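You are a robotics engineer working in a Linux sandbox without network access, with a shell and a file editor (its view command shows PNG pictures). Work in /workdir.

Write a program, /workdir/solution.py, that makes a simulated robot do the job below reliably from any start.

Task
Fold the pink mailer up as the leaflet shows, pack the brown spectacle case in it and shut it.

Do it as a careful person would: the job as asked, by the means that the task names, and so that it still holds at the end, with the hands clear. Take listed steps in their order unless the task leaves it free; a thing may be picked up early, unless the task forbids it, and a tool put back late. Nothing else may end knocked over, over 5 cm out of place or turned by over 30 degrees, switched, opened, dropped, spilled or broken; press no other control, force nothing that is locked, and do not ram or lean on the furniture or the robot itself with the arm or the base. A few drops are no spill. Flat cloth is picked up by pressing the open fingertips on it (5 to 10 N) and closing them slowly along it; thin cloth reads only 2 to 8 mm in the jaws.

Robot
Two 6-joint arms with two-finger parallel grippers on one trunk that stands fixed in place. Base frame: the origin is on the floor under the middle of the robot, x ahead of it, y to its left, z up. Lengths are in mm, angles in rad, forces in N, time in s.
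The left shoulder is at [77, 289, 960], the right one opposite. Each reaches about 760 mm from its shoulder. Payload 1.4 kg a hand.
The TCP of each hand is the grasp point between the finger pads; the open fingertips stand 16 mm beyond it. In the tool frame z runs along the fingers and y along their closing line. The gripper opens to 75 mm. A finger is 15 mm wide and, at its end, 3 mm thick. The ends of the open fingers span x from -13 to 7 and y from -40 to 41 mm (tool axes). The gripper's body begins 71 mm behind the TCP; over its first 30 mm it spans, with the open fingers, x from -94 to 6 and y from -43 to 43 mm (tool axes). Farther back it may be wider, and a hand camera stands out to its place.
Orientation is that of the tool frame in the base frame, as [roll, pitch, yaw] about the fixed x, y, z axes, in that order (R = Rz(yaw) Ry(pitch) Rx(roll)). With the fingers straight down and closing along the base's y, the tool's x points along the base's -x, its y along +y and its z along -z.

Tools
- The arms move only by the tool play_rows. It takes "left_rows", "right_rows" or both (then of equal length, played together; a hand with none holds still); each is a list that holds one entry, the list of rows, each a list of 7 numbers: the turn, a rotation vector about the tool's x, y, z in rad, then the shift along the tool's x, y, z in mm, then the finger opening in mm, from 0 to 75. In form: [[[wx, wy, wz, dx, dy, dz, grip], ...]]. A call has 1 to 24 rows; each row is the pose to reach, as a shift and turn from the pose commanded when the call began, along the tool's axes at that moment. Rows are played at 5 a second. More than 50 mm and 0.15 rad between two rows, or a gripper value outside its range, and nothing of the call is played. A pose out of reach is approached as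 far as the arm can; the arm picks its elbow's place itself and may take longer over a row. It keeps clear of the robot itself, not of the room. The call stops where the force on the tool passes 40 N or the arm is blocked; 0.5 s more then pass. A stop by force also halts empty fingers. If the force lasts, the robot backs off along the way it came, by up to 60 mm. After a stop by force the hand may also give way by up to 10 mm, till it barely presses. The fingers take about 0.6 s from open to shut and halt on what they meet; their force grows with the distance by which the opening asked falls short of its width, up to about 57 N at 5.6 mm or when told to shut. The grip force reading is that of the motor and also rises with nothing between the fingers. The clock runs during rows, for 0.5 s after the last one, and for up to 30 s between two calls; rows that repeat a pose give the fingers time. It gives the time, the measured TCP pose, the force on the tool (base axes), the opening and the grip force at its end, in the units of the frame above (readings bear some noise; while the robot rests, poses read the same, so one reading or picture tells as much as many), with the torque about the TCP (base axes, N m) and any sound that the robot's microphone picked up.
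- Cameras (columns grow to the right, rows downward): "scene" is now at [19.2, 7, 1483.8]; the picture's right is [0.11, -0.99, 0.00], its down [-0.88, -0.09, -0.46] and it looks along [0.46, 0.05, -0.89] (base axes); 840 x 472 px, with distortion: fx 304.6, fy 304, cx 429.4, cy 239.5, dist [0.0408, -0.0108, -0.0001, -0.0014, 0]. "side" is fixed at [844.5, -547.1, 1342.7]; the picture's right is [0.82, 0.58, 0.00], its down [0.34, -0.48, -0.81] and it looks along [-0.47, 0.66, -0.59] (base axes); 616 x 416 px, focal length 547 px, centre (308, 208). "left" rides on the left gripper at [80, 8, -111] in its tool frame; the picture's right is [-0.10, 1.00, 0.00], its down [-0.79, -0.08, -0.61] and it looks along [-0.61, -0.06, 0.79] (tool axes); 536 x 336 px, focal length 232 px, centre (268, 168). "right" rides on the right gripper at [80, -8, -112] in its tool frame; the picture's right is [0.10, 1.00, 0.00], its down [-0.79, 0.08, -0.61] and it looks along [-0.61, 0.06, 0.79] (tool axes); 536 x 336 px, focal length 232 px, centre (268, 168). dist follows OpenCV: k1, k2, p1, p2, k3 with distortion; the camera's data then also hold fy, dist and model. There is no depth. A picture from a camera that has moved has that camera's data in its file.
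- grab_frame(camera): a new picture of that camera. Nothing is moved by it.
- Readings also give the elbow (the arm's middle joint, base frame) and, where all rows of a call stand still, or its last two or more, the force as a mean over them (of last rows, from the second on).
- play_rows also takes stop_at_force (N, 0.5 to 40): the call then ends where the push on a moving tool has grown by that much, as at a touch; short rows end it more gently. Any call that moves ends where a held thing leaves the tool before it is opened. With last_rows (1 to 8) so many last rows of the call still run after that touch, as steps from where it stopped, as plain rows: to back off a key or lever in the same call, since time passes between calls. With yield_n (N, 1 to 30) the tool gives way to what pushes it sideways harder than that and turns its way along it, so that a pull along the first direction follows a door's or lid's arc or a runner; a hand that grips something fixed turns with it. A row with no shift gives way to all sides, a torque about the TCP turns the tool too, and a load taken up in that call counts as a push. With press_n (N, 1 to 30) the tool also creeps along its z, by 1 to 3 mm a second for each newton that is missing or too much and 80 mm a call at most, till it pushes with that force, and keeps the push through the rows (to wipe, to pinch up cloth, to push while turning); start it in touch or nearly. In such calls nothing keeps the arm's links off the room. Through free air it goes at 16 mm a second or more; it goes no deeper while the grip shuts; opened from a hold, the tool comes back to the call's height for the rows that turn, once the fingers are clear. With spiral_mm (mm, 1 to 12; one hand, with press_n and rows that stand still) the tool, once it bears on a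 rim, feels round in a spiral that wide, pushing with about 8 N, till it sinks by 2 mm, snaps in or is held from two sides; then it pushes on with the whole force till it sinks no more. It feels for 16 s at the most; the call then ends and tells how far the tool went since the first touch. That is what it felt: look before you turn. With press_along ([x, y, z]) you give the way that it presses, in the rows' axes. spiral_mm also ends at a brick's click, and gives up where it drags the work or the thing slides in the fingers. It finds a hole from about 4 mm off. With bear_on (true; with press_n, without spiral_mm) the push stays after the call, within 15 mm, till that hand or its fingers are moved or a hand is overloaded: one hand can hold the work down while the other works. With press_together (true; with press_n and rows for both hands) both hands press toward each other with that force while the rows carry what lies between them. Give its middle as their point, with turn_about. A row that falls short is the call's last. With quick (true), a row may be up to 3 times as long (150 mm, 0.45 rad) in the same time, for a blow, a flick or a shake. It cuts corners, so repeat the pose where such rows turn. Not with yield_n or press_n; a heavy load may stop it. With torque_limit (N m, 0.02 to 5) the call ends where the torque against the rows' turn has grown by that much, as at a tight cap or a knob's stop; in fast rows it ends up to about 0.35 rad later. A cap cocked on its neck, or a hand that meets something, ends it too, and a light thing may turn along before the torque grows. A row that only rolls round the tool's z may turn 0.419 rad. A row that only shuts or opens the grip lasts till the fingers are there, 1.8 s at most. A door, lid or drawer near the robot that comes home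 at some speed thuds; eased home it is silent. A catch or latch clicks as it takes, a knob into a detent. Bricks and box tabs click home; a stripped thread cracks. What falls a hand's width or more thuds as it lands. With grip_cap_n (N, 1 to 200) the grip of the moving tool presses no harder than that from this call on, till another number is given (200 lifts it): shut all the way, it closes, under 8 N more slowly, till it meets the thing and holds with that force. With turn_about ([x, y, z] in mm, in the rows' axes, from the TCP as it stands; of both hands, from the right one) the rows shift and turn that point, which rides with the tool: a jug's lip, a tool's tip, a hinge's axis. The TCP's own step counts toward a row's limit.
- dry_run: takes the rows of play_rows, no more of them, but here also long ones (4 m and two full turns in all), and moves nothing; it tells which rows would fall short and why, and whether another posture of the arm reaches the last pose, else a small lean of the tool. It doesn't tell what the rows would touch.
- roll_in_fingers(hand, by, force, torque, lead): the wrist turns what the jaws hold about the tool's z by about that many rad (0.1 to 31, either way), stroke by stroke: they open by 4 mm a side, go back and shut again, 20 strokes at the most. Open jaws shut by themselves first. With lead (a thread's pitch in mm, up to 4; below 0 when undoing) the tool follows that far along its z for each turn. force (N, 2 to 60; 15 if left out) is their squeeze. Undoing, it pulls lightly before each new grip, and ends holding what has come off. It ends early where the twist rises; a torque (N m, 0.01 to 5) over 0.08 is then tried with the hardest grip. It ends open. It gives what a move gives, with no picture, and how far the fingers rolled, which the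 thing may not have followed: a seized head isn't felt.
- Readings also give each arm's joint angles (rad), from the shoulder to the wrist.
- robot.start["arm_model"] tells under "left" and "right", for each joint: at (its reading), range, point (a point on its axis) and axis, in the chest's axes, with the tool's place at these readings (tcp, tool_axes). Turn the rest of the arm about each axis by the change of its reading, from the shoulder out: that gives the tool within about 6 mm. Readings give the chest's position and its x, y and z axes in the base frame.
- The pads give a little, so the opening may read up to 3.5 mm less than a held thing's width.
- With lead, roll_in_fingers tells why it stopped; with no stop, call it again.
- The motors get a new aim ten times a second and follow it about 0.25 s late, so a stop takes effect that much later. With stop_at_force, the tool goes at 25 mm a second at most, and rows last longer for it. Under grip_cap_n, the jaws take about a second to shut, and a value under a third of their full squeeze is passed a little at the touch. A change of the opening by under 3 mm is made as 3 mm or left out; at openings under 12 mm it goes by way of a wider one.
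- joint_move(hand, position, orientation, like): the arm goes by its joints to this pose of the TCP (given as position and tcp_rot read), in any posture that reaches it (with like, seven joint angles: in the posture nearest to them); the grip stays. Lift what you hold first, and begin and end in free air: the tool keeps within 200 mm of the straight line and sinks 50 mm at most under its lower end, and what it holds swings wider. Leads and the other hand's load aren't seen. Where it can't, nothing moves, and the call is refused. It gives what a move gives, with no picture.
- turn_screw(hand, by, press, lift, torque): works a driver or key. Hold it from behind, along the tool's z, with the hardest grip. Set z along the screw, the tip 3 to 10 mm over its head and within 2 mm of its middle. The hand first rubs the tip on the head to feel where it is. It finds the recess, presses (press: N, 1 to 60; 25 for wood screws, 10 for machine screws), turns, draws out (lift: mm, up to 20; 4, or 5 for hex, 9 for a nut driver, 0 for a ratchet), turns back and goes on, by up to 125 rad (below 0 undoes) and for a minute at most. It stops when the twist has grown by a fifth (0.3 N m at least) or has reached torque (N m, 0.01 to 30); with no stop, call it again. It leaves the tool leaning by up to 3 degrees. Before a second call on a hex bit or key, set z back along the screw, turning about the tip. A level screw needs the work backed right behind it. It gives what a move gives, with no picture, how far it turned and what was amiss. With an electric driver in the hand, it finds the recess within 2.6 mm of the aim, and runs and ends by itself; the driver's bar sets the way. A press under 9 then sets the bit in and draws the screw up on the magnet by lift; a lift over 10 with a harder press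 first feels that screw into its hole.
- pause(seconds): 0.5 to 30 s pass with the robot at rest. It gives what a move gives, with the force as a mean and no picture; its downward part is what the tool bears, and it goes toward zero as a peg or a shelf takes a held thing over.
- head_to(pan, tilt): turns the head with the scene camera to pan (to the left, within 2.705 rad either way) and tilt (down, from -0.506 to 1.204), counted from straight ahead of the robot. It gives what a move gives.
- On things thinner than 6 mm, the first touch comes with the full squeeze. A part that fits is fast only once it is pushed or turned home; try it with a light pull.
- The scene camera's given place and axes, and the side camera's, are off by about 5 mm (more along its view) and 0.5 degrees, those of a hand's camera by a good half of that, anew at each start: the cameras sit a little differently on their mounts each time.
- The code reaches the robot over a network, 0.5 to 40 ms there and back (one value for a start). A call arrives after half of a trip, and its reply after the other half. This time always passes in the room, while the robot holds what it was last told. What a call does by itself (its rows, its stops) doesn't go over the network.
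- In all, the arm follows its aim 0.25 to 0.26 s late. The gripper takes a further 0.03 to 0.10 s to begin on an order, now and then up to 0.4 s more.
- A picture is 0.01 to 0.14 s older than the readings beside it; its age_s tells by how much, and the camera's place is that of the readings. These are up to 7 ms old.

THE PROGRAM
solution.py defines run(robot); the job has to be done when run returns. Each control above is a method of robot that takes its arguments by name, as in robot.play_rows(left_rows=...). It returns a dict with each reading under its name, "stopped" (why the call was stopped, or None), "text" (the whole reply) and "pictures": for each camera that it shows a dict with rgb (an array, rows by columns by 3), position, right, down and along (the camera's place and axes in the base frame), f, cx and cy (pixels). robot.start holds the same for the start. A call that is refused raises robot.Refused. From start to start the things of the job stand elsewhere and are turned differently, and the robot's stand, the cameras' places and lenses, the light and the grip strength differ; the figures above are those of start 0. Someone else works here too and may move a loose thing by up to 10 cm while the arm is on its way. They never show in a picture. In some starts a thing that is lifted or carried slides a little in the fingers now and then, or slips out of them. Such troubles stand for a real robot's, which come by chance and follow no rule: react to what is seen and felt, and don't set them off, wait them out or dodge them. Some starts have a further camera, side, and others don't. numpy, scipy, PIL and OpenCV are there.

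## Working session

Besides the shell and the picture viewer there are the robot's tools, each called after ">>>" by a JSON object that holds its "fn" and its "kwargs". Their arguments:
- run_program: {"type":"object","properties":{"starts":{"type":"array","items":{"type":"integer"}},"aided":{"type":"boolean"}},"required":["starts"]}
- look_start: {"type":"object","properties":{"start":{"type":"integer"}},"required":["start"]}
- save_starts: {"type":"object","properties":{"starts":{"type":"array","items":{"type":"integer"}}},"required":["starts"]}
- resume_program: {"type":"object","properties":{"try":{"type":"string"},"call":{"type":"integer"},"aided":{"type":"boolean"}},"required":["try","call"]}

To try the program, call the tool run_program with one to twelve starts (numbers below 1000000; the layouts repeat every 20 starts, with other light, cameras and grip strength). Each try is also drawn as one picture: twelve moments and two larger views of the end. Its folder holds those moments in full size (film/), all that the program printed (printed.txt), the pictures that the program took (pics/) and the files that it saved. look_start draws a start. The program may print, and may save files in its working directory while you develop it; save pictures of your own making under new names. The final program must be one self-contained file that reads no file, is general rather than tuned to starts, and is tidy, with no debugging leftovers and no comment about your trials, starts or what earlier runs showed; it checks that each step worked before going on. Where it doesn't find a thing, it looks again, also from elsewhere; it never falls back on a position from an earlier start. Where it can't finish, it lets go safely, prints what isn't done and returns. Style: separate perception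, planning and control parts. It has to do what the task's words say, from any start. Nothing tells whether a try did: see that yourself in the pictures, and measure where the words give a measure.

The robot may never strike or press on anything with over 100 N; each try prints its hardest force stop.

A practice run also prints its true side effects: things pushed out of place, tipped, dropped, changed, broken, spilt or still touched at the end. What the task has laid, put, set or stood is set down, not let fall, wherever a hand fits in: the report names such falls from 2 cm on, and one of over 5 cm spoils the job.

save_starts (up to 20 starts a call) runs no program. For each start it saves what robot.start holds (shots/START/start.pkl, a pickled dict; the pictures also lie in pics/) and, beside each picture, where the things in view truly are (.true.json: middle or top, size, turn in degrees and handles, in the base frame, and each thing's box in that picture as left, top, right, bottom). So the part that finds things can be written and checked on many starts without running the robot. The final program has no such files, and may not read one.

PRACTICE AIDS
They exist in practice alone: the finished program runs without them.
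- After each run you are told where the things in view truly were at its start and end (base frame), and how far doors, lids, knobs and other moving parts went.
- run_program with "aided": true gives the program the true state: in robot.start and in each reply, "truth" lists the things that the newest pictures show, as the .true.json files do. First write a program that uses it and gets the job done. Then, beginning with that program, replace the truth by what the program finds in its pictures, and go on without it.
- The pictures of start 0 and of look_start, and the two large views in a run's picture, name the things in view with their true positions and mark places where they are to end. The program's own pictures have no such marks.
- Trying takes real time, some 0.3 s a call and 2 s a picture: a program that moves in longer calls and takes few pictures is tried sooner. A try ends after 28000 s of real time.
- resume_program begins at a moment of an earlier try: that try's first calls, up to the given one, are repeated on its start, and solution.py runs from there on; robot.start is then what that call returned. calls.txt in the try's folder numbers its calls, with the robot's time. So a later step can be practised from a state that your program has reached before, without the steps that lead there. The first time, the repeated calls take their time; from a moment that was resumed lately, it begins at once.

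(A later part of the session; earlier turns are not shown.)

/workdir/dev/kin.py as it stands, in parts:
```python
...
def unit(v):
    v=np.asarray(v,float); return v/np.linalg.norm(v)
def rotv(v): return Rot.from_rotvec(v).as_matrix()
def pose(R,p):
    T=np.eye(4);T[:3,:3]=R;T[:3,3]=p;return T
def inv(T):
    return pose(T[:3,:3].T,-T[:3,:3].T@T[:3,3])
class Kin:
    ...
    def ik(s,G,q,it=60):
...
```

View /tmp/a.png

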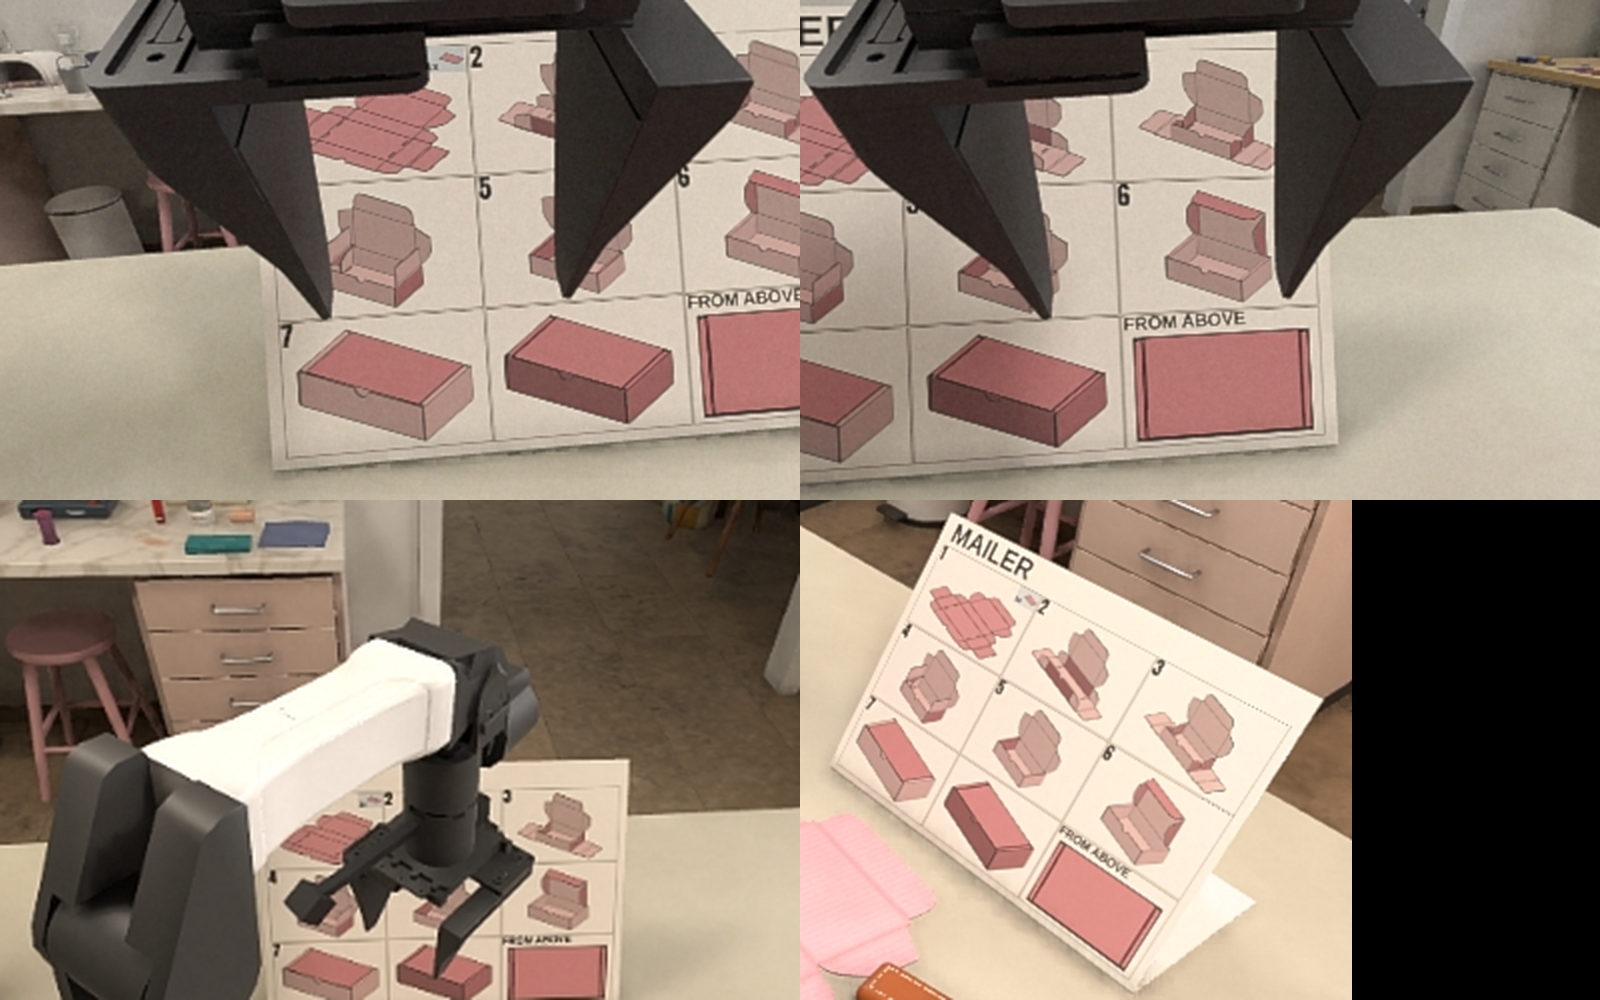

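View /workdir/runs/002_start4/film.png

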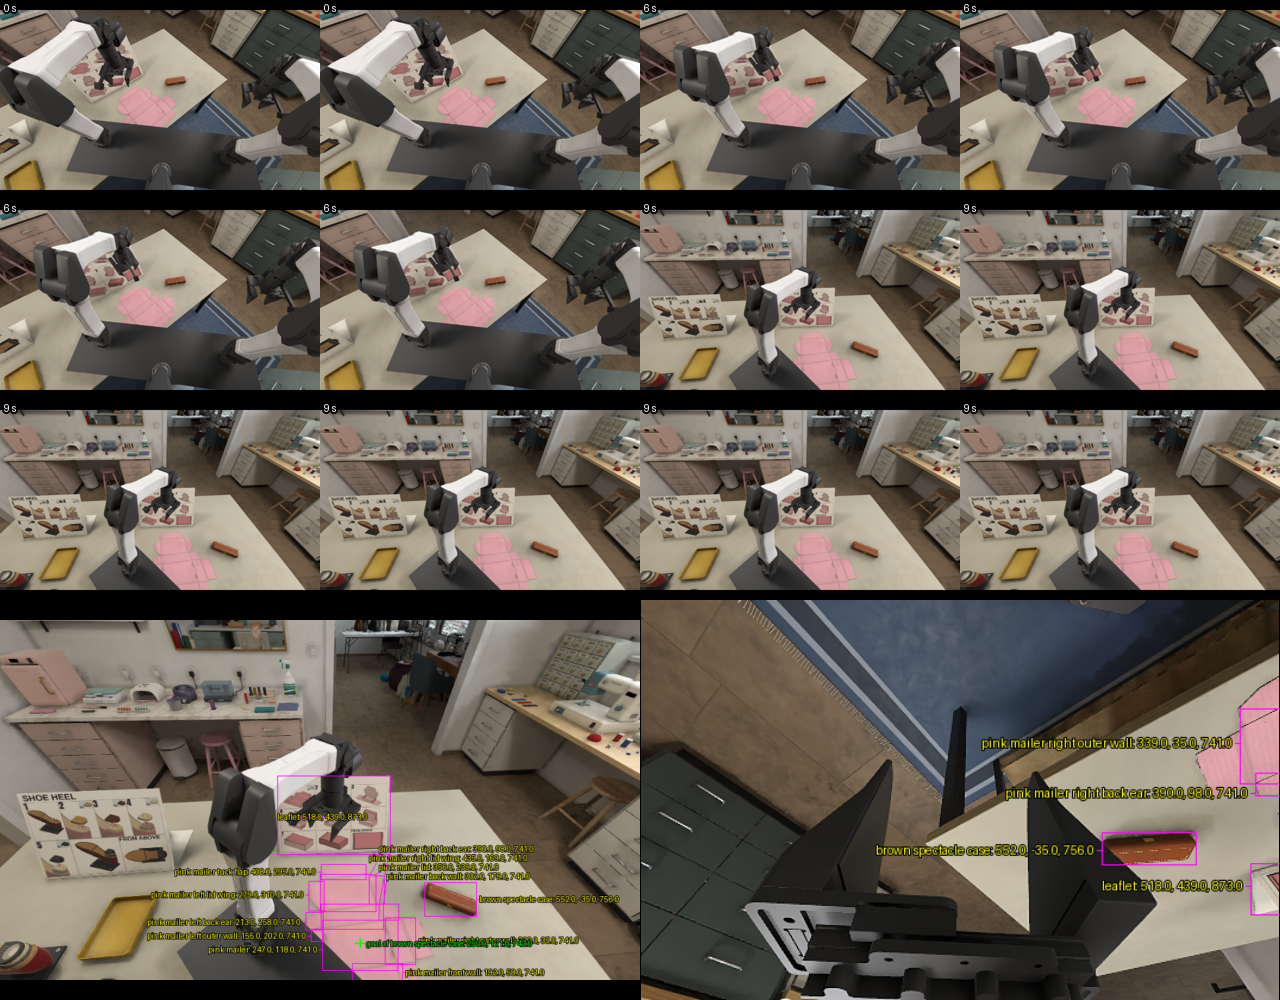

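```bash
cd /workdir/dev; cat > base.py <<'E'
import time,os,pickle
DOWN=np.diag([-1,1,-1.])
def rz(d): return rotv([0,0,np.radians(d)])
def ry(d): return rotv([0,np.radians(d),0])
def rx(d): return rotv([np.radians(d),0,0])
def rd(r,h): return pose(Rot.from_euler('xyz',r[h+'_tcp_rot']).as_matrix(),r[h+'_position'])
def lerp(A,B,t):
    w=Rot.from_matrix(A[:3,:3].T@B[:3,:3]).as_rotvec()
    return pose(A[:3,:3]@rotv(w*t),A[:3,3]+(B[:3,3]-A[:3,3])*t)
def gap(A,B): return np.linalg.norm(B[:3,3]-A[:3,3]),Rot.from_matrix(A[:3,:3].T@B[:3,:3]).magnitude()
class Bot:
    def __init__(s,robot):
        s.robot=robot; s.r=robot.start
        s.cmd={h:rd(s.r,h) for h in('left','right')}; s.g={h:75 for h in s.cmd}
        s.log=[]
    def play(s,paths,**k):
        n=max(len(p) for p in paths.values())
        for i in range(0,n,24):
            a={}
            for h,p in paths.items():
                p=(p+[p[-1]]*n)[:n][i:i+24]
                rows=[]
                for T,g in p:
                    D=inv(s.cmd[h])@T
                    rows.append([*map(float,Rot.from_matrix(D[:3,:3]).as_rotvec()),*map(float,D[:3,3]),float(g)])
                a[h+'_rows']=[rows]; s.cmd[h],s.g[h]=p[-1]
            s.r=s.robot.play_rows(**a,**k)
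            ex=[l for l in s.r['text'].split('\n') if not l.startswith(('clock','left_','right_','chest','head','left joints','right joints'))]
            if ex or s.r['stopped']: print('  !!',s.r['stopped'],ex)
        return s.r
    def path(s,h,Ts,g=None,step=40,turn=0.13,hold=0):
        A=s.cmd[h];g=s.g[h] if g is None else g;out=[]
        for B in Ts if isinstance(Ts,list) else [Ts]:
            d,a=gap(A,B);n=int(max(d/step,a/turn))+1
            out+=[(lerp(A,B,(i+1)/n),g) for i in range(n)];A=B
        return out+[out[-1]]*hold
    def go(s,h,Ts,g=None,step=40,turn=0.13,hold=0,**k):
        return s.play({h:s.path(h,Ts,g,step,turn,hold)},**k)
    def snap(s,*cams,tag=''):
        for c in cams:
            r=s.robot.grab_frame(camera=c)
            s.log.append(dict(tag=tag,cam=c,pic=r['pictures'][c],truth=r.get('truth'),r={k:v for k,v in s.r.items() if k not in('pictures','text','truth')},cmd=dict(s.cmd)))
        s.truth=r.get('truth')
    def show(s,h,tag='',F=np.eye(4)):
        T=rd(s.r,h);c=s.cmd[h];Fi=inv(F)
        e=Rot.from_matrix(T[:3,:3]@c[:3,:3].T).as_rotvec(degrees=True)
        print(tag,h,'cmd',(Fi@c)[:3,3].round(1),'err',(Fi[:3,:3]@(T[:3,3]-c[:3,3])).round(1),(Fi[:3,:3]@e).round(1),'F',(Fi[:3,:3]@s.r[h+'_contact_force']).round(1),'g',s.r[h+'_grip_width'])
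    def save(s):
        pickle.dump(dict(log=s.log,start={k:v for k,v in s.robot.start.items() if k!='pictures'}),open('log.pkl','wb'))
def boxframe(truth):
    m=[t for t in truth if t['name']=='pink mailer'][0]
    return pose(rz(m['yaw']),[*m['centre'][:2],740])
def angles(truth):
    return {t['name'][12:]:t['now'] for t in truth if 'now' in t and t['name'].startswith('pink')}
np.set_printoptions(suppress=True,linewidth=200)
E
cat > e2.py <<'E'
def run(robot):
    b=Bot(robot);F=boxframe(robot.start['truth'])
    print(F)
    b.go('right',pose(DOWN,[300,-420,1000]))
    rng=np.random.default_rng(0)
    for h,other in(('left','right'),('right','left')):
        b.go(other,pose(DOWN,[300,420*(1 if other=='left' else -1),1000]))
        for i in range(22):
            yaw=rng.uniform(-70,70); pitch=rng.uniform(-35,25); roll=rng.uniform(-20,20)
            R=rz(yaw)@rx(roll)@ry(pitch)@DOWN
            look=np.array([rng.uniform(380,480),rng.uniform(-70,110),740])
            d=R@unit([-.5,0,.87]); dist=rng.uniform(230,330)
            c=look-d*dist; p=c-R@[80,0,-111]
            if p[2]<800 or p[0]>520 or p[0]<260 or c[0]<200: continue
            T=pose(R,p); K=Kin(robot.start,h)
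            q,e=K.ik(T,np.array(b.r[h+'_joint angles'])[K.J])
            if e>1: continue
            b.go(h,T,hold=2);b.show(h);b.snap(h,'side')
    b.save()
E
cat kin.py base.py e2.py > ../solution.py
```

```text
(no output)
```

>>> {"fn": "run_program", "kwargs": {"starts": [0], "aided": true}}

```text
start 0: the program ran to its end; ended at 65 s after 72 calls; force stops 0; side effects: none; picture: runs/003_start0/film.png
truly, at the start (base frame, mm): pink mailer middle [401.0, 27.0, 741.0], turned -80.0 degrees; brown spectacle case middle [606.0, -123.0, 756.0], turned -175.0 degrees; pink mailer inside top [405.0, 28.0, 743.0], turned -80.0 degrees; pink mailer left front ear middle [301.0, 131.0, 741.0], turned to -0.0 degrees (shut 90.0, open 0.0); pink mailer left outer wall middle [380.0, 149.0, 741.0], turned to -0.0 degrees (shut 90.0, open 0.0); pink mailer front wall middle [321.0, 13.0, 741.0], turned to 0.0 degrees (shut 90.0, open 0.0); pink mailer left wall top middle [375.0, 178.0, 741.0], turned to 0.0 degrees (shut 90.0, open 0.0); pink mailer left inner wall middle [370.0, 206.0, 741.0], turned to 0.0 degrees (shut 90.0, open 0.0); pink mailer right front ear middle [342.0, -105.0, 741.0], turned to -0.0 degrees (shut 90.0, open 0.0); pink mailer left back ear middle [460.0, 159.0, 741.0], turned to 0.0 degrees (shut 90.0, open 0.0); pink mailer right wall top middle [428.0, -123.0, 741.0], turned to 0.0 degrees (shut 90.0, open 0.0); pink mailer right outer wall middle [423.0, -95.0, 741.0], turned to -0.0 degrees (shut 90.0, open 0.0); pink mailer back wall middle [482.0, 41.0, 741.0], turned to -0.0 degrees (shut 90.0, open 0.0); pink mailer right inner wall middle [433.0, -151.0, 741.0], turned to 0.0 degrees (shut 90.0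, open 0.0); pink mailer left lid wing middle [544.0, 159.0, 741.0], turned to 0.0 degrees (shut 90.0, open 0.0); pink mailer right back ear middle [501.0, -77.0, 741.0], turned to 0.0 degrees (shut 90.0, open 0.0)
truly, at the end (base frame, mm): pink mailer middle [401.0, 27.0, 741.0], turned -80.0 degrees; brown spectacle case middle [606.0, -123.0, 756.0], turned -175.0 degrees; pink mailer inside top [405.0, 28.0, 743.0], turned -80.0 degrees; pink mailer back wall middle [482.0, 41.0, 741.0], turned to -0.0 degrees (shut 90.0, open 0.0); pink mailer left outer wall middle [380.0, 149.0, 741.0], turned to -0.0 degrees (shut 90.0, open 0.0); pink mailer front wall middle [321.0, 13.0, 741.0], turned to 0.0 degrees (shut 90.0, open 0.0); pink mailer left back ear middle [460.0, 159.0, 741.0], turned to 0.0 degrees (shut 90.0, open 0.0); pink mailer left wall top middle [375.0, 178.0, 741.0], turned to 0.0 degrees (shut 90.0, open 0.0); pink mailer left front ear middle [301.0, 131.0, 741.0], turned to -0.0 degrees (shut 90.0, open 0.0); pink mailer left inner wall middle [370.0, 206.0, 741.0], turned to 0.0 degrees (shut 90.0, open 0.0); pink mailer right outer wall middle [423.0, -95.0, 741.0], turned to -0.0 degrees (shut 90.0, open 0.0); pink mailer lid middle [561.0, 55.0, 741.0], turned to -0.0 degrees (shut 90.0, open 0.0); pink mailer right back ear middle [501.0, -77.0, 741.0], turned to 0.0 degrees (shut 90.0, open 0.0); pink mailer right front ear middle [342.0, -105.0, 741.0], turned to -0.0 degrees (shut 90.0, open 0.0); pink mailer left lid wing middle [544.0, 159.0, 741.0], turned to 0.0 degrees (shut 90.0, open 0.0); pink mailer right wall top middle [428.0, -123.0, 741.0], turned to 0.0 degrees (shut 90.0, open 0.0)
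truly, parts that move: pink mailer left front ear turns from 90 (shut) to 0 (open) degrees: -0 at the start, -0 to -0 on the way, -0 at the end; pink mailer left outer wall turns from 90 (shut) to 0 (open) degrees: -0 at the start, -0 to -0 on the way, -0 at the end; pink mailer front wall turns from 90 (shut) to 0 (open) degrees: 0 at the start, 0 to 0 on the way, 0 at the end; pink mailer left wall top turns from 90 (shut) to 0 (open) degrees: 0 at the start, 0 to 0 on the way, 0 at the end; pink mailer left inner wall turns from 90 (shut) to 0 (open) degrees: 0 at the start, 0 to 0 on the way, 0 at the end; pink mailer right front ear turns from 90 (shut) to 0 (open) degrees: -0 at the start, -0 to -0 on the way, -0 at the end; pink mailer left back ear turns from 90 (shut) to 0 (open) degrees: 0 at the start, 0 to 0 on the way, 0 at the end; pink mailer right wall top turns from 90 (shut) to 0 (open) degrees: 0 at the start, 0 to 0 on the way, 0 at the end
[[  0.17364818   0.98480775   0.         401.        ]
 [ -0.98480775   0.17364818  -0.          27.        ]
 [ -0.           0.           1.         740.        ]
 [  0.           0.           0.           1.        ]]
 left cmd [454.1  68.8 832.9] err [-0.4 -0.6  4.5] [ 0.1 -0.8 -0.7] F [-3.4  0.8  0.4] g 75.1
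 left cmd [326.8 -18.9 819. ] err [-0.  -2.4  2.6] [-0.6  0.2 -0.3] F [-0.9  1.5  0.5] g 75.1
 left cmd [332.9 130.5 864.2] err [-2.   0.9  0.8] [ 0.2 -0.3  0.2] F [-1.2 -0.6  0.1] g 75.1
 left cmd [375.8  15.6 839.5] err [-1.   1.   2.4] [-0.5 -0.3 -0.4] F [-1.5  1.8  0.3] g 75.1
 left cmd [369.9 -43.  860.7] err [-1.6  1.3  4.7] [-0.7  0.   0.5] F [-1.7  1.9 -1.1] g 75.1
 left cmd [380.6  87.6 838. ] err [-0.  -4.3  4.4] [-1.  -0.5  0. ] F [-0.3 -0.4  0.6] g 75.1
 left cmd [392.3   2.6 807.2] err [-0.5  1.7 -5. ] [ 0.5  0.6 -0.1] F [ 1.3 -0.3 -0.2] g 75.1
 left cmd [328.2  41.2 843.8] err [ 0.7 -0.1 -3.3] [ 0.5  0.2 -0.5] F [ 0.7 -1.5 -0.2] g 75.1
 left cmd [407.5 131.  919.2] err [-1.3 -0.2 -1. ] [ 0.6 -0.7 -0.5] F [-2.6 -0.8  0.2] g 75.1
 left cmd [401.   20.8 924.3] err [-0.2 -0.5  1.5] [-0.4 -0.2  0.1] F [-1.7  0.4 -0.4] g 75.1
 left cmd [366.9  75.2 833.9] err [-1.1  0.6 -5. ] [0.4 1.  0.7] F [ 1.9 -2.  -0.4] g 75.1
 left cmd [366.3  33.3 827.1] err [ 0.1 -1.8  0.5] [-0.3 -0.3 -0.4] F [-0.7 -1.1 -0.6] g 75.1
 left cmd [365.3 -29.7 835.2] err [ 0.6  0.4 -0.6] [-0.3  0.4  0.5] F [ 1.4 -1.5  0. ] g 75.1
 left cmd [324.  -36.3 840.7] err [ 0.4  1.  -4.4] [ 0.4  0.7 -0.2] F [ 1.2 -2.1  0.1] g 75.1
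 right cmd [356.7  44.8 879.6] err [-1.4  0.1  1.8] [ 0.3 -0.1 -0.6] F [-2.2 -2.3 -1.3] g 75.1
 right cmd [414.9  24.3 829.1] err [-0.7 -1.  -6.8] [-0.9  0.2 -0.3] F [ 0.6  1.  -0.9] g 75.1
 right cmd [ 354.8 -106.7  823. ] err [ 0.5  0.6 -1. ] [-0.8  0.2 -0.4] F [1.8 0.2 0.5] g 75.1
 right cmd [440. -48. 840.] err [0.9 0.4 4.2] [ 0.6 -0.1  0.2] F [-2.6 -2.  -0.2] g 75.1
 right cmd [383.2  13.1 819.2] err [-0.2  2.3 -3.9] [-0.1  0.7  0.3] F [ 1.3  1.6 -0.3] g 75.1
 right cmd [369.5  16.1 844.8] err [ 1.6 -1.2  4.5] [ 0.1 -0.7 -0.5] F [-0.6 -1.2  0.5] g 75.1
 right cmd [329.1 -41.  886.3] err [ 0.1 -0.9 -2.5] [-0.5  0.1  0.4] F [ 2.3  0.7 -0.7] g 75.1
 right cmd [329.9 -43.1 869.2] err [ 0.3  1.  -1.8] [ 0.3  0.6 -0.3] F [ 1.9  2.  -0.2] g 75.1
 right cmd [401.9  57.  891.3] err [-1.5  0.2  4.2] [-0.2 -0.8  0.5] F [-2.5 -0.3 -0.1] g 75.1
```

```bash
cd /workdir/dev; cat > mont.py <<'E'
import sys,glob
from PIL import Image,ImageDraw
def mont(files,cols,out='/tmp/a.png',scale=1,crop=None):
    ims=[]
    for f in files:
        im=Image.open(f).convert('RGB')
        if crop and 'side' in f: im=im.crop(crop)
        ims.append(im)
    h=int(max(i.size[1] for i in ims)*scale)
    ims=[i.resize((int(i.size[0]*h/i.size[1]),h),Image.LANCZOS) for i in ims]
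    for i,f in zip(ims,files): ImageDraw.Draw(i).text((3,3),f.split('/')[-1],fill=(0,255,0))
    rows=[ims[i:i+cols] for i in range(0,len(ims),cols)]
    W=Image.new('RGB',(max(sum(i.size[0] for i in r) for r in rows),h*len(rows)))
    for y,r in enumerate(rows):
        x=0
        for i in r: W.paste(i,(x,y*h));x+=i.size[0]
    W.save(out)
if __name__=='__main__':
    import argparse
    p=argparse.ArgumentParser();p.add_argument('f',nargs='+');p.add_argument('-c',type=int,default=3);p.add_argument('-s',type=float,default=1);p.add_argument('--crop',default=None);p.add_argument('-o',default='/tmp/a.png')
    a=p.parse_args();mont(a.f,a.c,a.o,a.s,tuple(map(int,a.crop.split(','))) if a.crop else None)
E
cd ../runs/003_start0/pics; ls | grep png | tr '\n' ' '; python3 /workdir/dev/mont.py $(ls *left.png | sed -n '2,4p;8p') -c 2 -s 1.6;  python3 /workdir/dev/mont.py $(ls *side.png | sed -n '2,4p;8p;17p;18p') -c 3 -s 1.3 -o /tmp/b.png --crop 100,0,500,340
```

```text
000_left.png 000_right.png 000_scene.png 000_side.png 004_left.png 005_side.png 008_left.png 009_side.png 011_left.png 012_side.png 015_left.png 016_side.png 018_left.png 019_side.png 021_left.png 022_side.png 025_left.png 026_side.png 028_left.png 029_side.png 031_left.png 032_side.png 035_left.png 036_side.png 038_left.png 039_side.png 042_left.png 043_side.png 045_left.png 046_side.png 049_left.png 050_side.png 054_right.png 055_side.png 057_right.png 058_side.png 060_right.png 061_side.png 064_right.png 065_side.png 067_right.png 068_side.png 070_right.png 071_side.png 074_right.png 075_side.png 077_right.png 078_side.png 080_right.png 081_side.png 
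```

View /tmp/a.png

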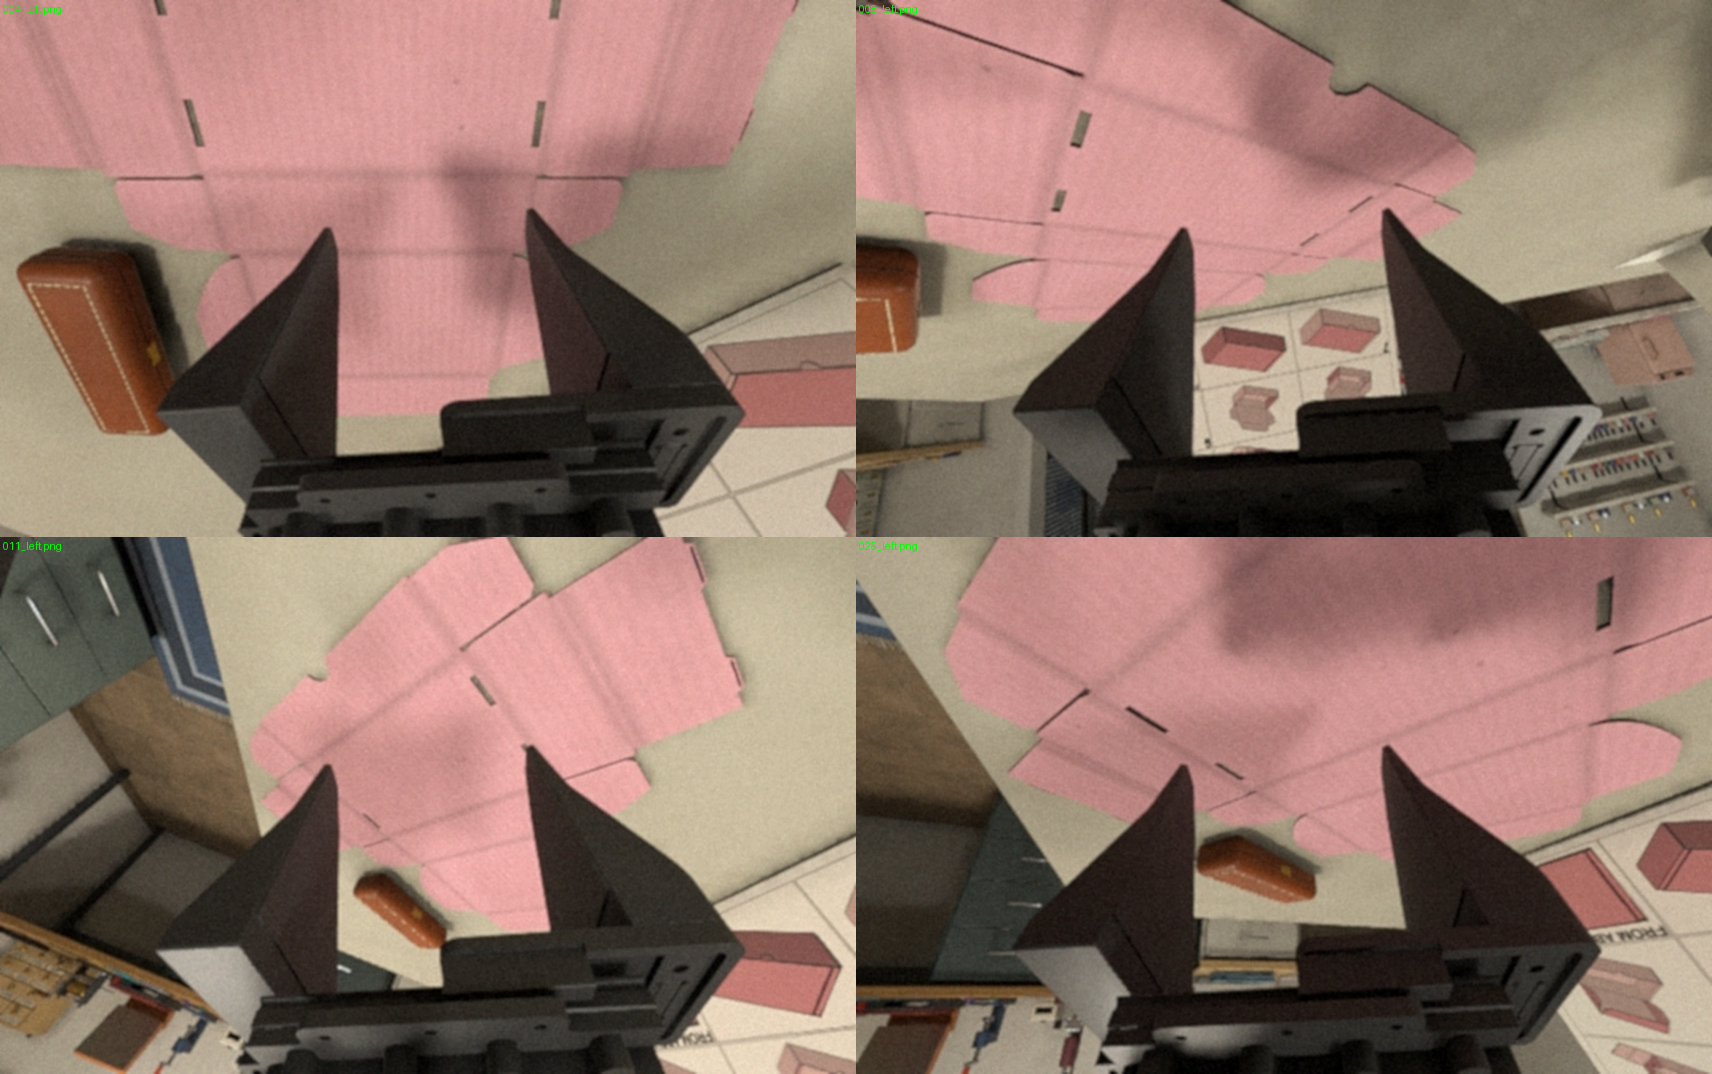

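View /tmp/b.png

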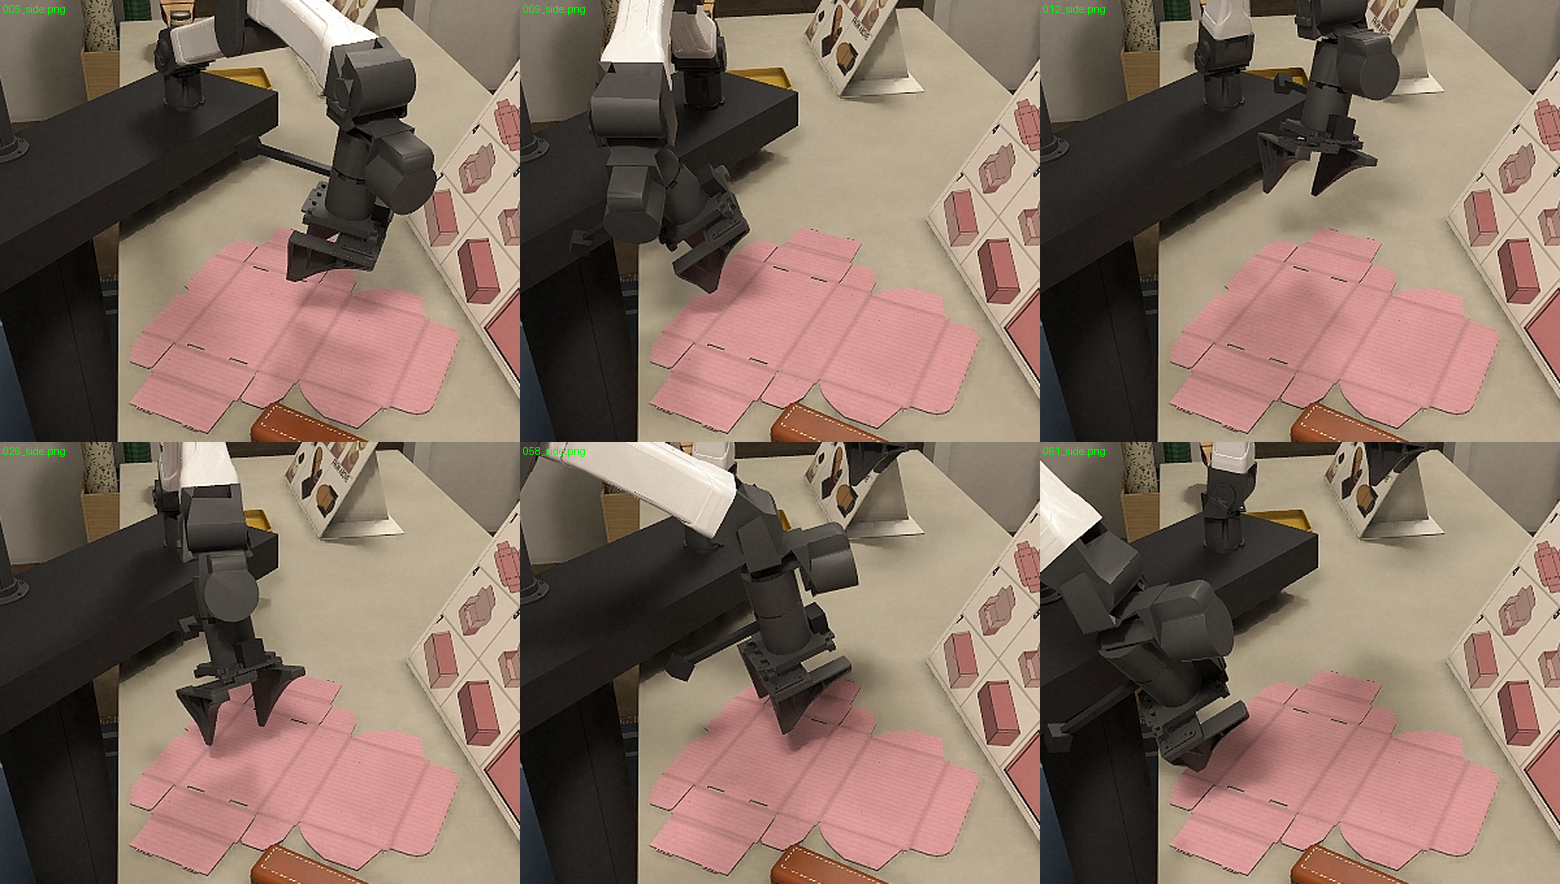

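```bash
cd /workdir/dev; cat > rect.py <<'E'
exec(open('kin.py').read());exec(open('base.py').read())
import cv2
L=pickle.load(open('../runs/003_start0/log.pkl','rb'))['log']
F=pose(rz(-80),[401,27,740])
S=3.0
X,Y=np.meshgrid(np.arange(-230,230,1/S),np.arange(285,-130,-1/S))
def proj(p,P):
    d=P-p['position'];z=d@p['along'];x=d@p['right']/z;y=d@p['down']/z
    if 'dist' in p:
        k1,k2,p1,p2,_=p['dist'];r=x*x+y*y;g=1+k1*r+k2*r*r
        x,y=x*g+2*p1*x*y+p2*(r+2*x*x),y*g+p1*(r+2*y*y)+2*p2*x*y
    return p['cx']+p['f']*x-.5,p['cy']+p.get('fy',p['f'])*y-.5,z
def ortho(p,F=F):
    P=np.stack([X,Y,X*0+2.5],-1)@F[:3,:3].T+F[:3,3]
    u,v,z=proj(p,P);u[z<10]=-99
    return cv2.remap(p['rgb'],u.astype('f4'),v.astype('f4'),cv2.INTER_CUBIC)
if __name__=='__main__':
    sd=np.array([l['pic']['rgb'] for l in L if l['cam']=='side']).astype(float)
    p=dict(L[1]['pic']);p['rgb']=np.percentile(sd,75,axis=0).astype('u1')
    o=ortho(p)
    for x in range(-200,201,50): cv2.line(o,(int((x+230)*S),0),(int((x+230)*S),12),(0,0,255));cv2.putText(o,str(x),(int((x+230)*S),25),0,.5,(0,0,255))
    for y in range(-100,281,50): cv2.line(o,(0,int((285-y)*S)),(12,int((285-y)*S)),(0,0,255));cv2.putText(o,str(y),(14,int((285-y)*S)),0,.5,(0,0,255))
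    cv2.imwrite('/tmp/a.png',o[...,::-1])
E
python3 rect.py
```

```text
(no output)
```

View /tmp/a.png

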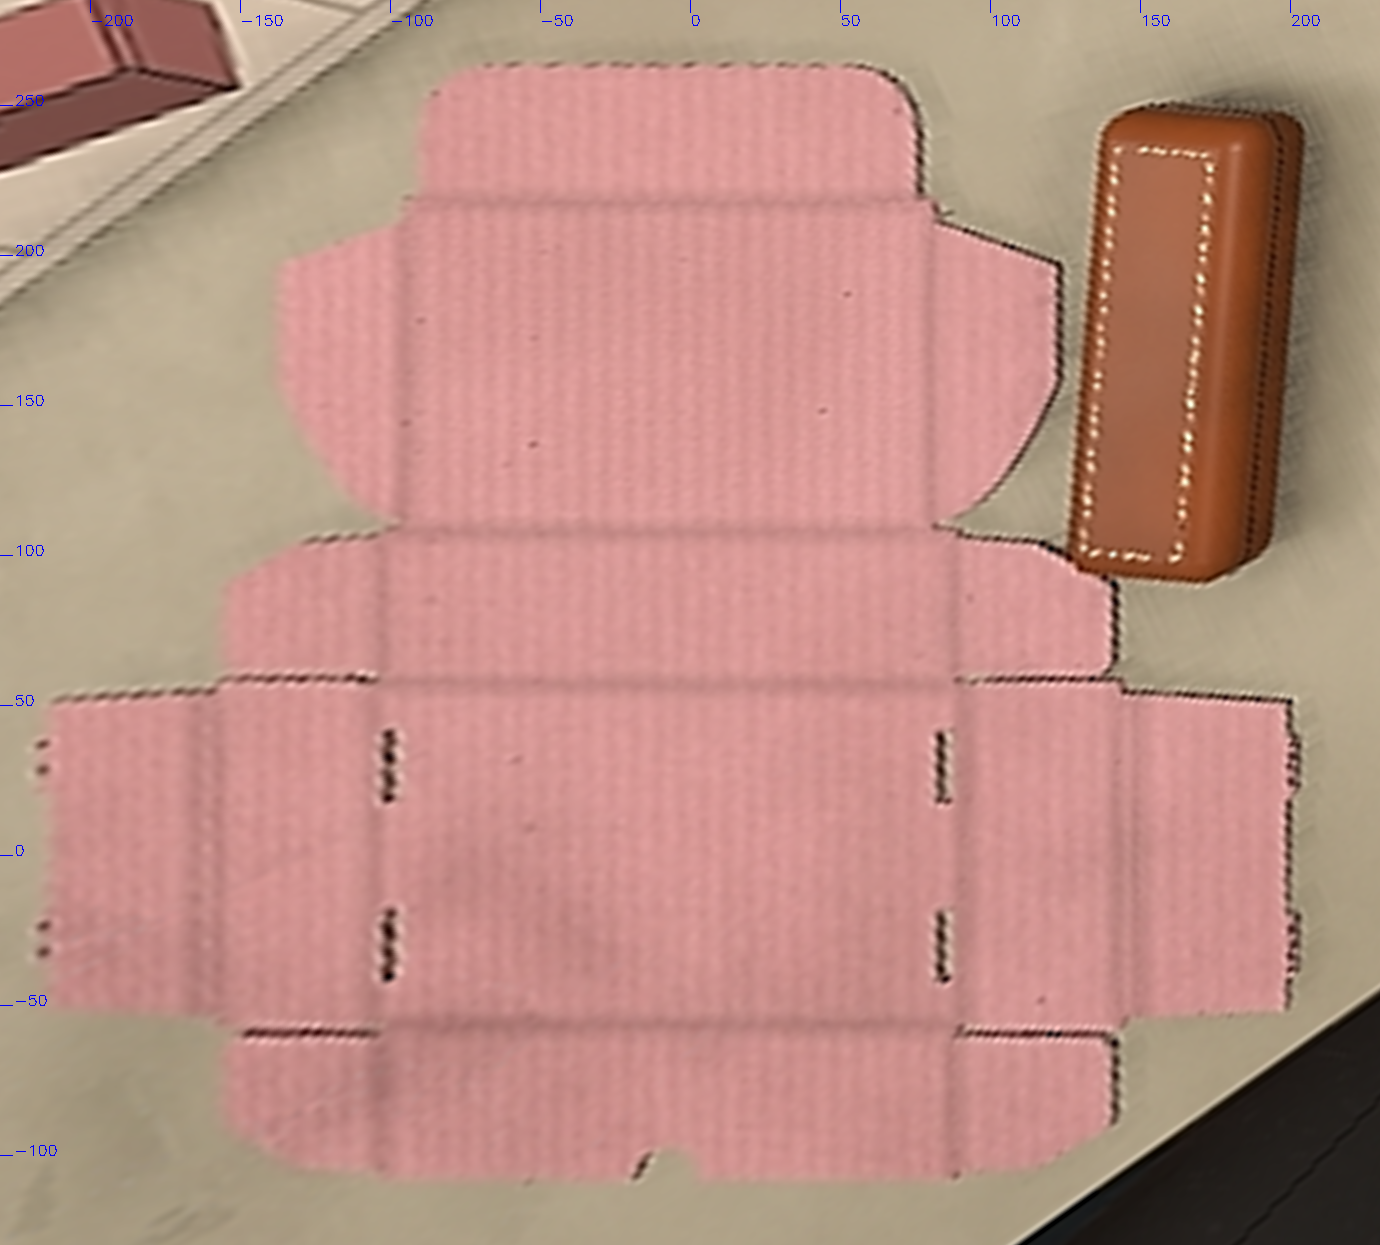

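```bash
cd /workdir/dev; cat > model.py <<'E'
import cv2
TH=2.8
def mirror(half): return [(x,y) for x,y in half]+[(-x,y) for x,y in half[::-1]]
def panels():
    # name: parent, point on crease, axis, outline (flat blank)
    notch=[(10*np.sin(a),-108+10*np.cos(a)) for a in np.linspace(.3,np.pi/2,4)]
    P={'base':(None,None,None,mirror([(98,-56.5),(98,56.5)])),
       'front':('base',(0,-56.5),(-1,0),mirror(notch+[(95,-108),(95,-56.5)])),
       'back':('base',(0,56.5),(1,0),mirror([(95,56.5),(95,107.5)])),
       'lid':('back',(0,107.5),(1,0),mirror([(87.5,107.5),(87.5,217.5)])),
       'tuck':('lid',(0,217.5),(1,0),mirror([(84,217.5),(84,242),(82,251),(77,257.5),(70,261.5),(62,262.5)]))}
    ear=[(95,58.5),(146,59),(149,62),(149,90),(137,98),(124,104),(95,106.5)]
    wing=[(87.5,110.5),(100,115),(111,124),(124,142),(130.5,159),(130.5,196),(87.5,211)]
    for n,s in(('L',-1),('R',1)):
        f=lambda pts,t=1:[(s*x,t*y) for x,y in pts][::s*t]
        ax=(0,-s)
        P['outer'+n]=('base',(s*98,0),ax,f([(98,-56.5),(149.5,-56.5),(149.5,56.5),(98,56.5)]))
        P['top'+n]=('outer'+n,(s*149.5,0),ax,f([(149.5,-55),(156.5,-54),(156.5,54),(149.5,55)]))
        P['inner'+n]=('top'+n,(s*156.5,0),ax,f([(156.5,-54),(206.5,-51.5),(206.5,51.5),(156.5,54)]))
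        P['fear'+n]=('front',(s*95,0),ax,f(ear,-1))
        P['bear'+n]=('back',(s*95,0),ax,f(ear))
        P['wing'+n]=('lid',(s*87.5,0),ax,f(wing))
    return P
PAN=panels()
def panel_poses(ang):
    out={}
    for n,(par,pt,ax,_) in PAN.items():
        if par is None: out[n]=pose(np.eye(3),[0,0,TH/2]);continue
        R=rotv(np.array([*ax,0.])*np.radians(ang.get(n,0)));p=np.array([*pt,0.])
        out[n]=out[par]@pose(R,p-R@p)
    return out
def tf(T,P): return P@T[:3,:3].T+T[:3,3]
def campose(p): return pose(Rot.from_matrix(np.c_[p['right'],p['down'],p['along']]).as_matrix(),p['position'])
def project(p,Pc):
    z=np.maximum(Pc[...,2],1);x=Pc[...,0]/z;y=Pc[...,1]/z
    if 'dist' in p:
        k1,k2,p1,p2,_=p['dist'];r=np.minimum(x*x+y*y,4);g=1+k1*r+k2*r*r
        x,y=x*g+2*p1*x*y+p2*(r+2*x*x),y*g+p1*(r+2*y*y)+2*p2*x*y
    return np.stack([p['cx']+p['f']*x-.5,p['cy']+p.get('fy',p['f'])*y-.5],-1)
def draw(img,p,C,ang,S=1,col=(0,255,0)):
    for n,T in panel_poses(ang).items():
        pts=np.array([(x,y,TH/2) for x,y in PAN[n][3]]);pts=np.concatenate([np.linspace(a,b,6) for a,b in zip(pts,np.roll(pts,-1,0))])
        Pc=tf(inv(C)@T,pts);uv=(project(p,Pc)+.5)*S-.5
        for i in range(len(uv)-1):
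            if Pc[i,2]>10 and Pc[i+1,2]>10 and np.abs(uv[i:i+2]).max()<5000: cv2.line(img,tuple((uv[i]*16).astype(int)),tuple((uv[i+1]*16).astype(int)),col,1,cv2.LINE_AA,4)
E
cat > flatfit.py <<'E'
for f in('kin','base','model'): exec(open(f'/workdir/dev/{f}.py').read())
from scipy.optimize import least_squares
from scipy.ndimage import map_coordinates
def outline():
    P=[];N=[]
    polys=[np.array(v[3],'f4') for v in PAN.values()]
    for pl in polys:
        for a,b in zip(pl,np.roll(pl,-1,0)):
            l=np.linalg.norm(b-a);n=np.array([b[1]-a[1],a[0]-b[0]])/l
            k=max(1,int(l/4))
            for t in (np.arange(k)+.5)/k:
                q=a+(b-a)*t
                if all(cv2.pointPolygonTest(o,tuple(map(float,q+n*d)),False)<0 for o in polys for d in(2,4.5)): P.append([*q,TH]);N.append([*n,0])
    for sx in(-1,1):
        for sy in(-1,1):
            for y in(21,25,29,33,37):
                pass
    return np.array(P),np.array(N)
OP,ON=outline()
def feats(rgb):
    a=cv2.GaussianBlur(rgb.astype('f4'),(0,0),.7)
    return a
def measure(p,a,C,rng):
    uv=project(p,tf(inv(C),OP));n=project(p,tf(inv(C),OP+ON*.5))-uv
    t=project(p,tf(inv(C),OP+np.cross([0,0,1],ON)*.5))-uv;t/=np.linalg.norm(t,axis=1)[:,None]+1e-9
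    n=n-(n*t).sum(1)[:,None]*t;n/=np.linalg.norm(n,axis=1)[:,None]+1e-9
    s=np.arange(-rng-3,rng+3.1,.5)
    Q=uv[:,None]+n[:,None]*s[None,:,None]
    pr=np.stack([map_coordinates(a[...,c],[Q[...,1],Q[...,0]],order=1,cval=np.nan) for c in range(3)],-1)
    pk=pr[...,0]-pr[...,1]*1.05
    ratio=pr[...,0]/(pr[...,1]+1);bl=pr[...,2]/(pr[...,1]+1)
    g=pk[:,4:-8]-pk[:,8:-4]
    ok=(ratio[:,:-12]>1.22)&(bl[:,:-12]>.85)&(pr[:,:-12,0]>80)&(ratio[:,12:]<1.18)&(pr[:,12:,1]>70)
    g=np.nan_to_num(g*ok)*np.exp(-.5*(s[6:-6]/rng)**2)
    i=g.argmax(1);good=g.max(1)>8
    w=np.nan_to_num(np.maximum(pk[:,5:-7]-pk[:,7:-5],0))*(np.abs(np.arange(g.shape[1])[None]-i[:,None])<=4)
    d=(w**2*s[6:-6]).sum(1)/((w**2).sum(1)+1e-9)
    return good,uv+n*d[:,None],n
def delta(x): return pose(rotv(x[:3]),x[3:])
def fit(p,C0):
    a=feats(p['rgb']);x=np.zeros(6)
    for rng in(25,15,8,4,3):
        good,m,n=measure(p,a,C0@delta(x),rng)
        def res(x): return np.r_[((project(p,tf(inv(C0@delta(x)),OP[good]))-m[good])*n[good]).sum(1),x[:3]/.07*rng/8,x[3:]/15*rng/8]
        r=least_squares(res,x,loss='cauchy',f_scale=rng/6,x_scale=[.01]*3+[1]*3);x=r.x
    return C0@delta(x),good,r.fun[:-6],m,n
if __name__=='__main__':
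    D=pickle.load(open('../runs/003_start0/log.pkl','rb'));L=D['log']
    F=pose(rz(-80),[401,27,740]);out=[]
    acc=np.zeros((len(OP),2))
    for l in L:
        if l['cam']=='side':continue
        p=l['pic'];h=l['cam'];C0=inv(F)@campose(p);C,good,res,m,n=fit(p,C0)
        T=rd(l['r'],h);X=inv(T)@campose(p);Tt=F@C@inv(X)
        print(h,good.sum(),np.median(np.abs(res)).round(2),'dp',(Tt[:3,3]-T[:3,3]).round(1),'dR',Rot.from_matrix(Tt[:3,:3]@T[:3,:3].T).as_rotvec(degrees=True).round(1),'dRtool',Rot.from_matrix(T[:3,:3].T@Tt[:3,:3]).as_rotvec(degrees=True).round(1),np.round(l['r'][h+'_joint angles'],2))
        out.append((l,C,good,m,n))
    print(X)
    pickle.dump(out,open('/tmp/fit.pkl','wb'))
    ims=[]
    for l,C,good,m,n in out[:4]:
        im=cv2.resize(l['pic']['rgb'],None,fx=1.6,fy=1.6);draw(im,l['pic'],C,{},1.6);ims.append(im)
    cv2.imwrite('/tmp/a.png',np.vstack([np.hstack(ims[:2]),np.hstack(ims[2:])])[...,::-1])
E
python3 flatfit.py
```

```text
left 143 0.23 dp [ 4.1  2.5 -1.4] dR [-0.2 -0.1  1.4] dRtool [ 0.4  0.  -1.3] [0.45 1.21 0.   0.54 1.52 1.5  0.69]
left 238 0.19 dp [ 4.2  1.1 -0. ] dR [-0.5 -0.8  1.9] dRtool [-0.2  0.2 -2.1] [0.98 0.94 0.   1.12 1.4  2.07 1.88]
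left 249 0.14 dp [ 1.8 -0.9  1.5] dR [0.3 0.4 1.5] dRtool [-0.4 -0.  -1.5] [ 0.39  0.3   0.    1.97  0.72  1.24 -0.04]
left 190 0.2 dp [3.7 3.3 1. ] dR [-0.3  0.4  1.6] dRtool [-0.3  0.1 -1.7] [0.67 0.47 0.   1.83 0.52 1.64 1.14]
left 208 0.17 dp [ 4.4  0.8 -0.5] dR [0.1 0.3 2. ] dRtool [-0.6  0.1 -1.9] [0.82 0.68 0.   1.35 0.91 1.75 1.05]
left 143 0.12 dp [ 1.3 -2.7 -1.8] dR [-0.3 -0.8  1.8] dRtool [-0.  -0.3 -1.9] [ 0.73  0.88  0.    1.19  1.25  1.82 -0.24]
left 200 0.28 dp [2.5 0.1 0.1] dR [-0.1  0.4  1.9] dRtool [-0.6  0.3 -1.8] [0.74 0.61 0.   1.78 0.33 1.69 0.32]
left 232 0.2 dp [1.6 0.1 1.5] dR [-0.   0.6  1.4] dRtool [-0.5  0.2 -1.5] [0.68 0.27 0.   2.15 0.24 1.51 0.51]
left 210 0.25 dp [ 2.5  5.4 -0.8] dR [-0.5  1.   1.1] dRtool [-0.   0.5 -1.4] [0.16 0.37 0.   1.79 0.82 1.09 1.16]
left 236 0.19 dp [ 4.2  3.  -1.1] dR [0.6 0.8 1.6] dRtool [-0.3 -0.  -1.8] [0.46 0.7  0.   1.2  1.22 1.18 1.17]
left 142 0.2 dp [ 1.4 -1.3 -2.2] dR [ 0.1 -0.6  2. ] dRtool [-0.2 -0.  -2.1] [ 0.73  0.81  0.    1.34  1.13  1.7  -0.37]
left 218 0.32 dp [ 4.3  0.4 -1.3] dR [ 0.3 -0.7  1.6] dRtool [ 0.  -0.2 -1.8] [0.68 0.95 0.   1.07 1.39 1.72 1.31]
left 213 0.27 dp [ 3.3 -1.9 -2. ] dR [ 0.1 -0.4  2.2] dRtool [-0.6  0.3 -2.1] [0.91 1.   0.   0.94 1.23 1.92 0.51]
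left 239 0.18 dp [3.7 3.3 0.5] dR [-0.3  0.2  1.9] dRtool [-0.7 -0.1 -1.8] [0.98 0.55 0.   1.7  0.79 2.   1.95]
right 231 0.27 dp [-3.8 11.8 -9. ] dR [ 4.  -0.7 -6.5] dRtool [-2.2 -2.3  7. ] [0.9  1.02 0.   0.71 1.41 1.72 0.15]
right 190 0.2 dp [-7.2  5.5 -0.9] dR [ 3.4 -0.4 -5.6] dRtool [ 0.  -3.5  5.6] [ 0.74  0.92  0.    1.1   0.94  1.46 -0.37]
right 265 0.16 dp [-4.4  1.4  6.3] dR [ 2.8 -0.1 -4.8] dRtool [ 0.7 -3.6  4.1] [ 0.43  0.4   0.    2.03  0.46  1.11 -0.53]
right 220 0.27 dp [-4.7  3.9 -2.5] dR [ 4.1 -1.7 -6.1] dRtool [-0.6 -3.7  6.6] [ 0.64  0.87  0.    1.11  1.04  1.65 -0.3 ]
right 223 0.26 dp [-9.   5.4  1. ] dR [ 5.5 -0.2 -5. ] dRtool [-1.2 -3.1  6.7] [ 0.86  0.67  0.    1.61  0.5   1.79 -0.11]
right 212 0.21 dp [-8.7  4.9 -4.3] dR [ 4.  -1.2 -6.5] dRtool [-0.5 -3.2  7. ] [ 0.87  0.89  0.    1.08  1.14  1.7  -0.29]
right 245 0.19 dp [-4.2  4.6  2.9] dR [ 2.9 -0.2 -5.3] dRtool [-2.9 -2.4  4.7] [0.59 0.49 0.   1.64 0.91 1.27 0.4 ]
right 298 0.17 dp [-5.5  4.9  5. ] dR [ 4.5 -0.1 -5.2] dRtool [-2.6 -2.7  5.8] [0.7  0.35 0.   1.87 0.62 1.5  0.31]
right 191 0.2 dp [-3.2  4.8  4. ] dR [ 2.4  0.3 -5.1] dRtool [-3.5  0.7  4.4] [0.59 0.84 0.   1.11 1.07 1.15 1.34]
[[   0.09874722   -0.78744162   -0.60842804   80.83662563]
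 [   0.9951111     0.07918266    0.05902544   -6.28410143]
 [   0.00169786   -0.61128209    0.79141097 -111.29173386]
 [   0.            0.            0.            1.        ]]
```

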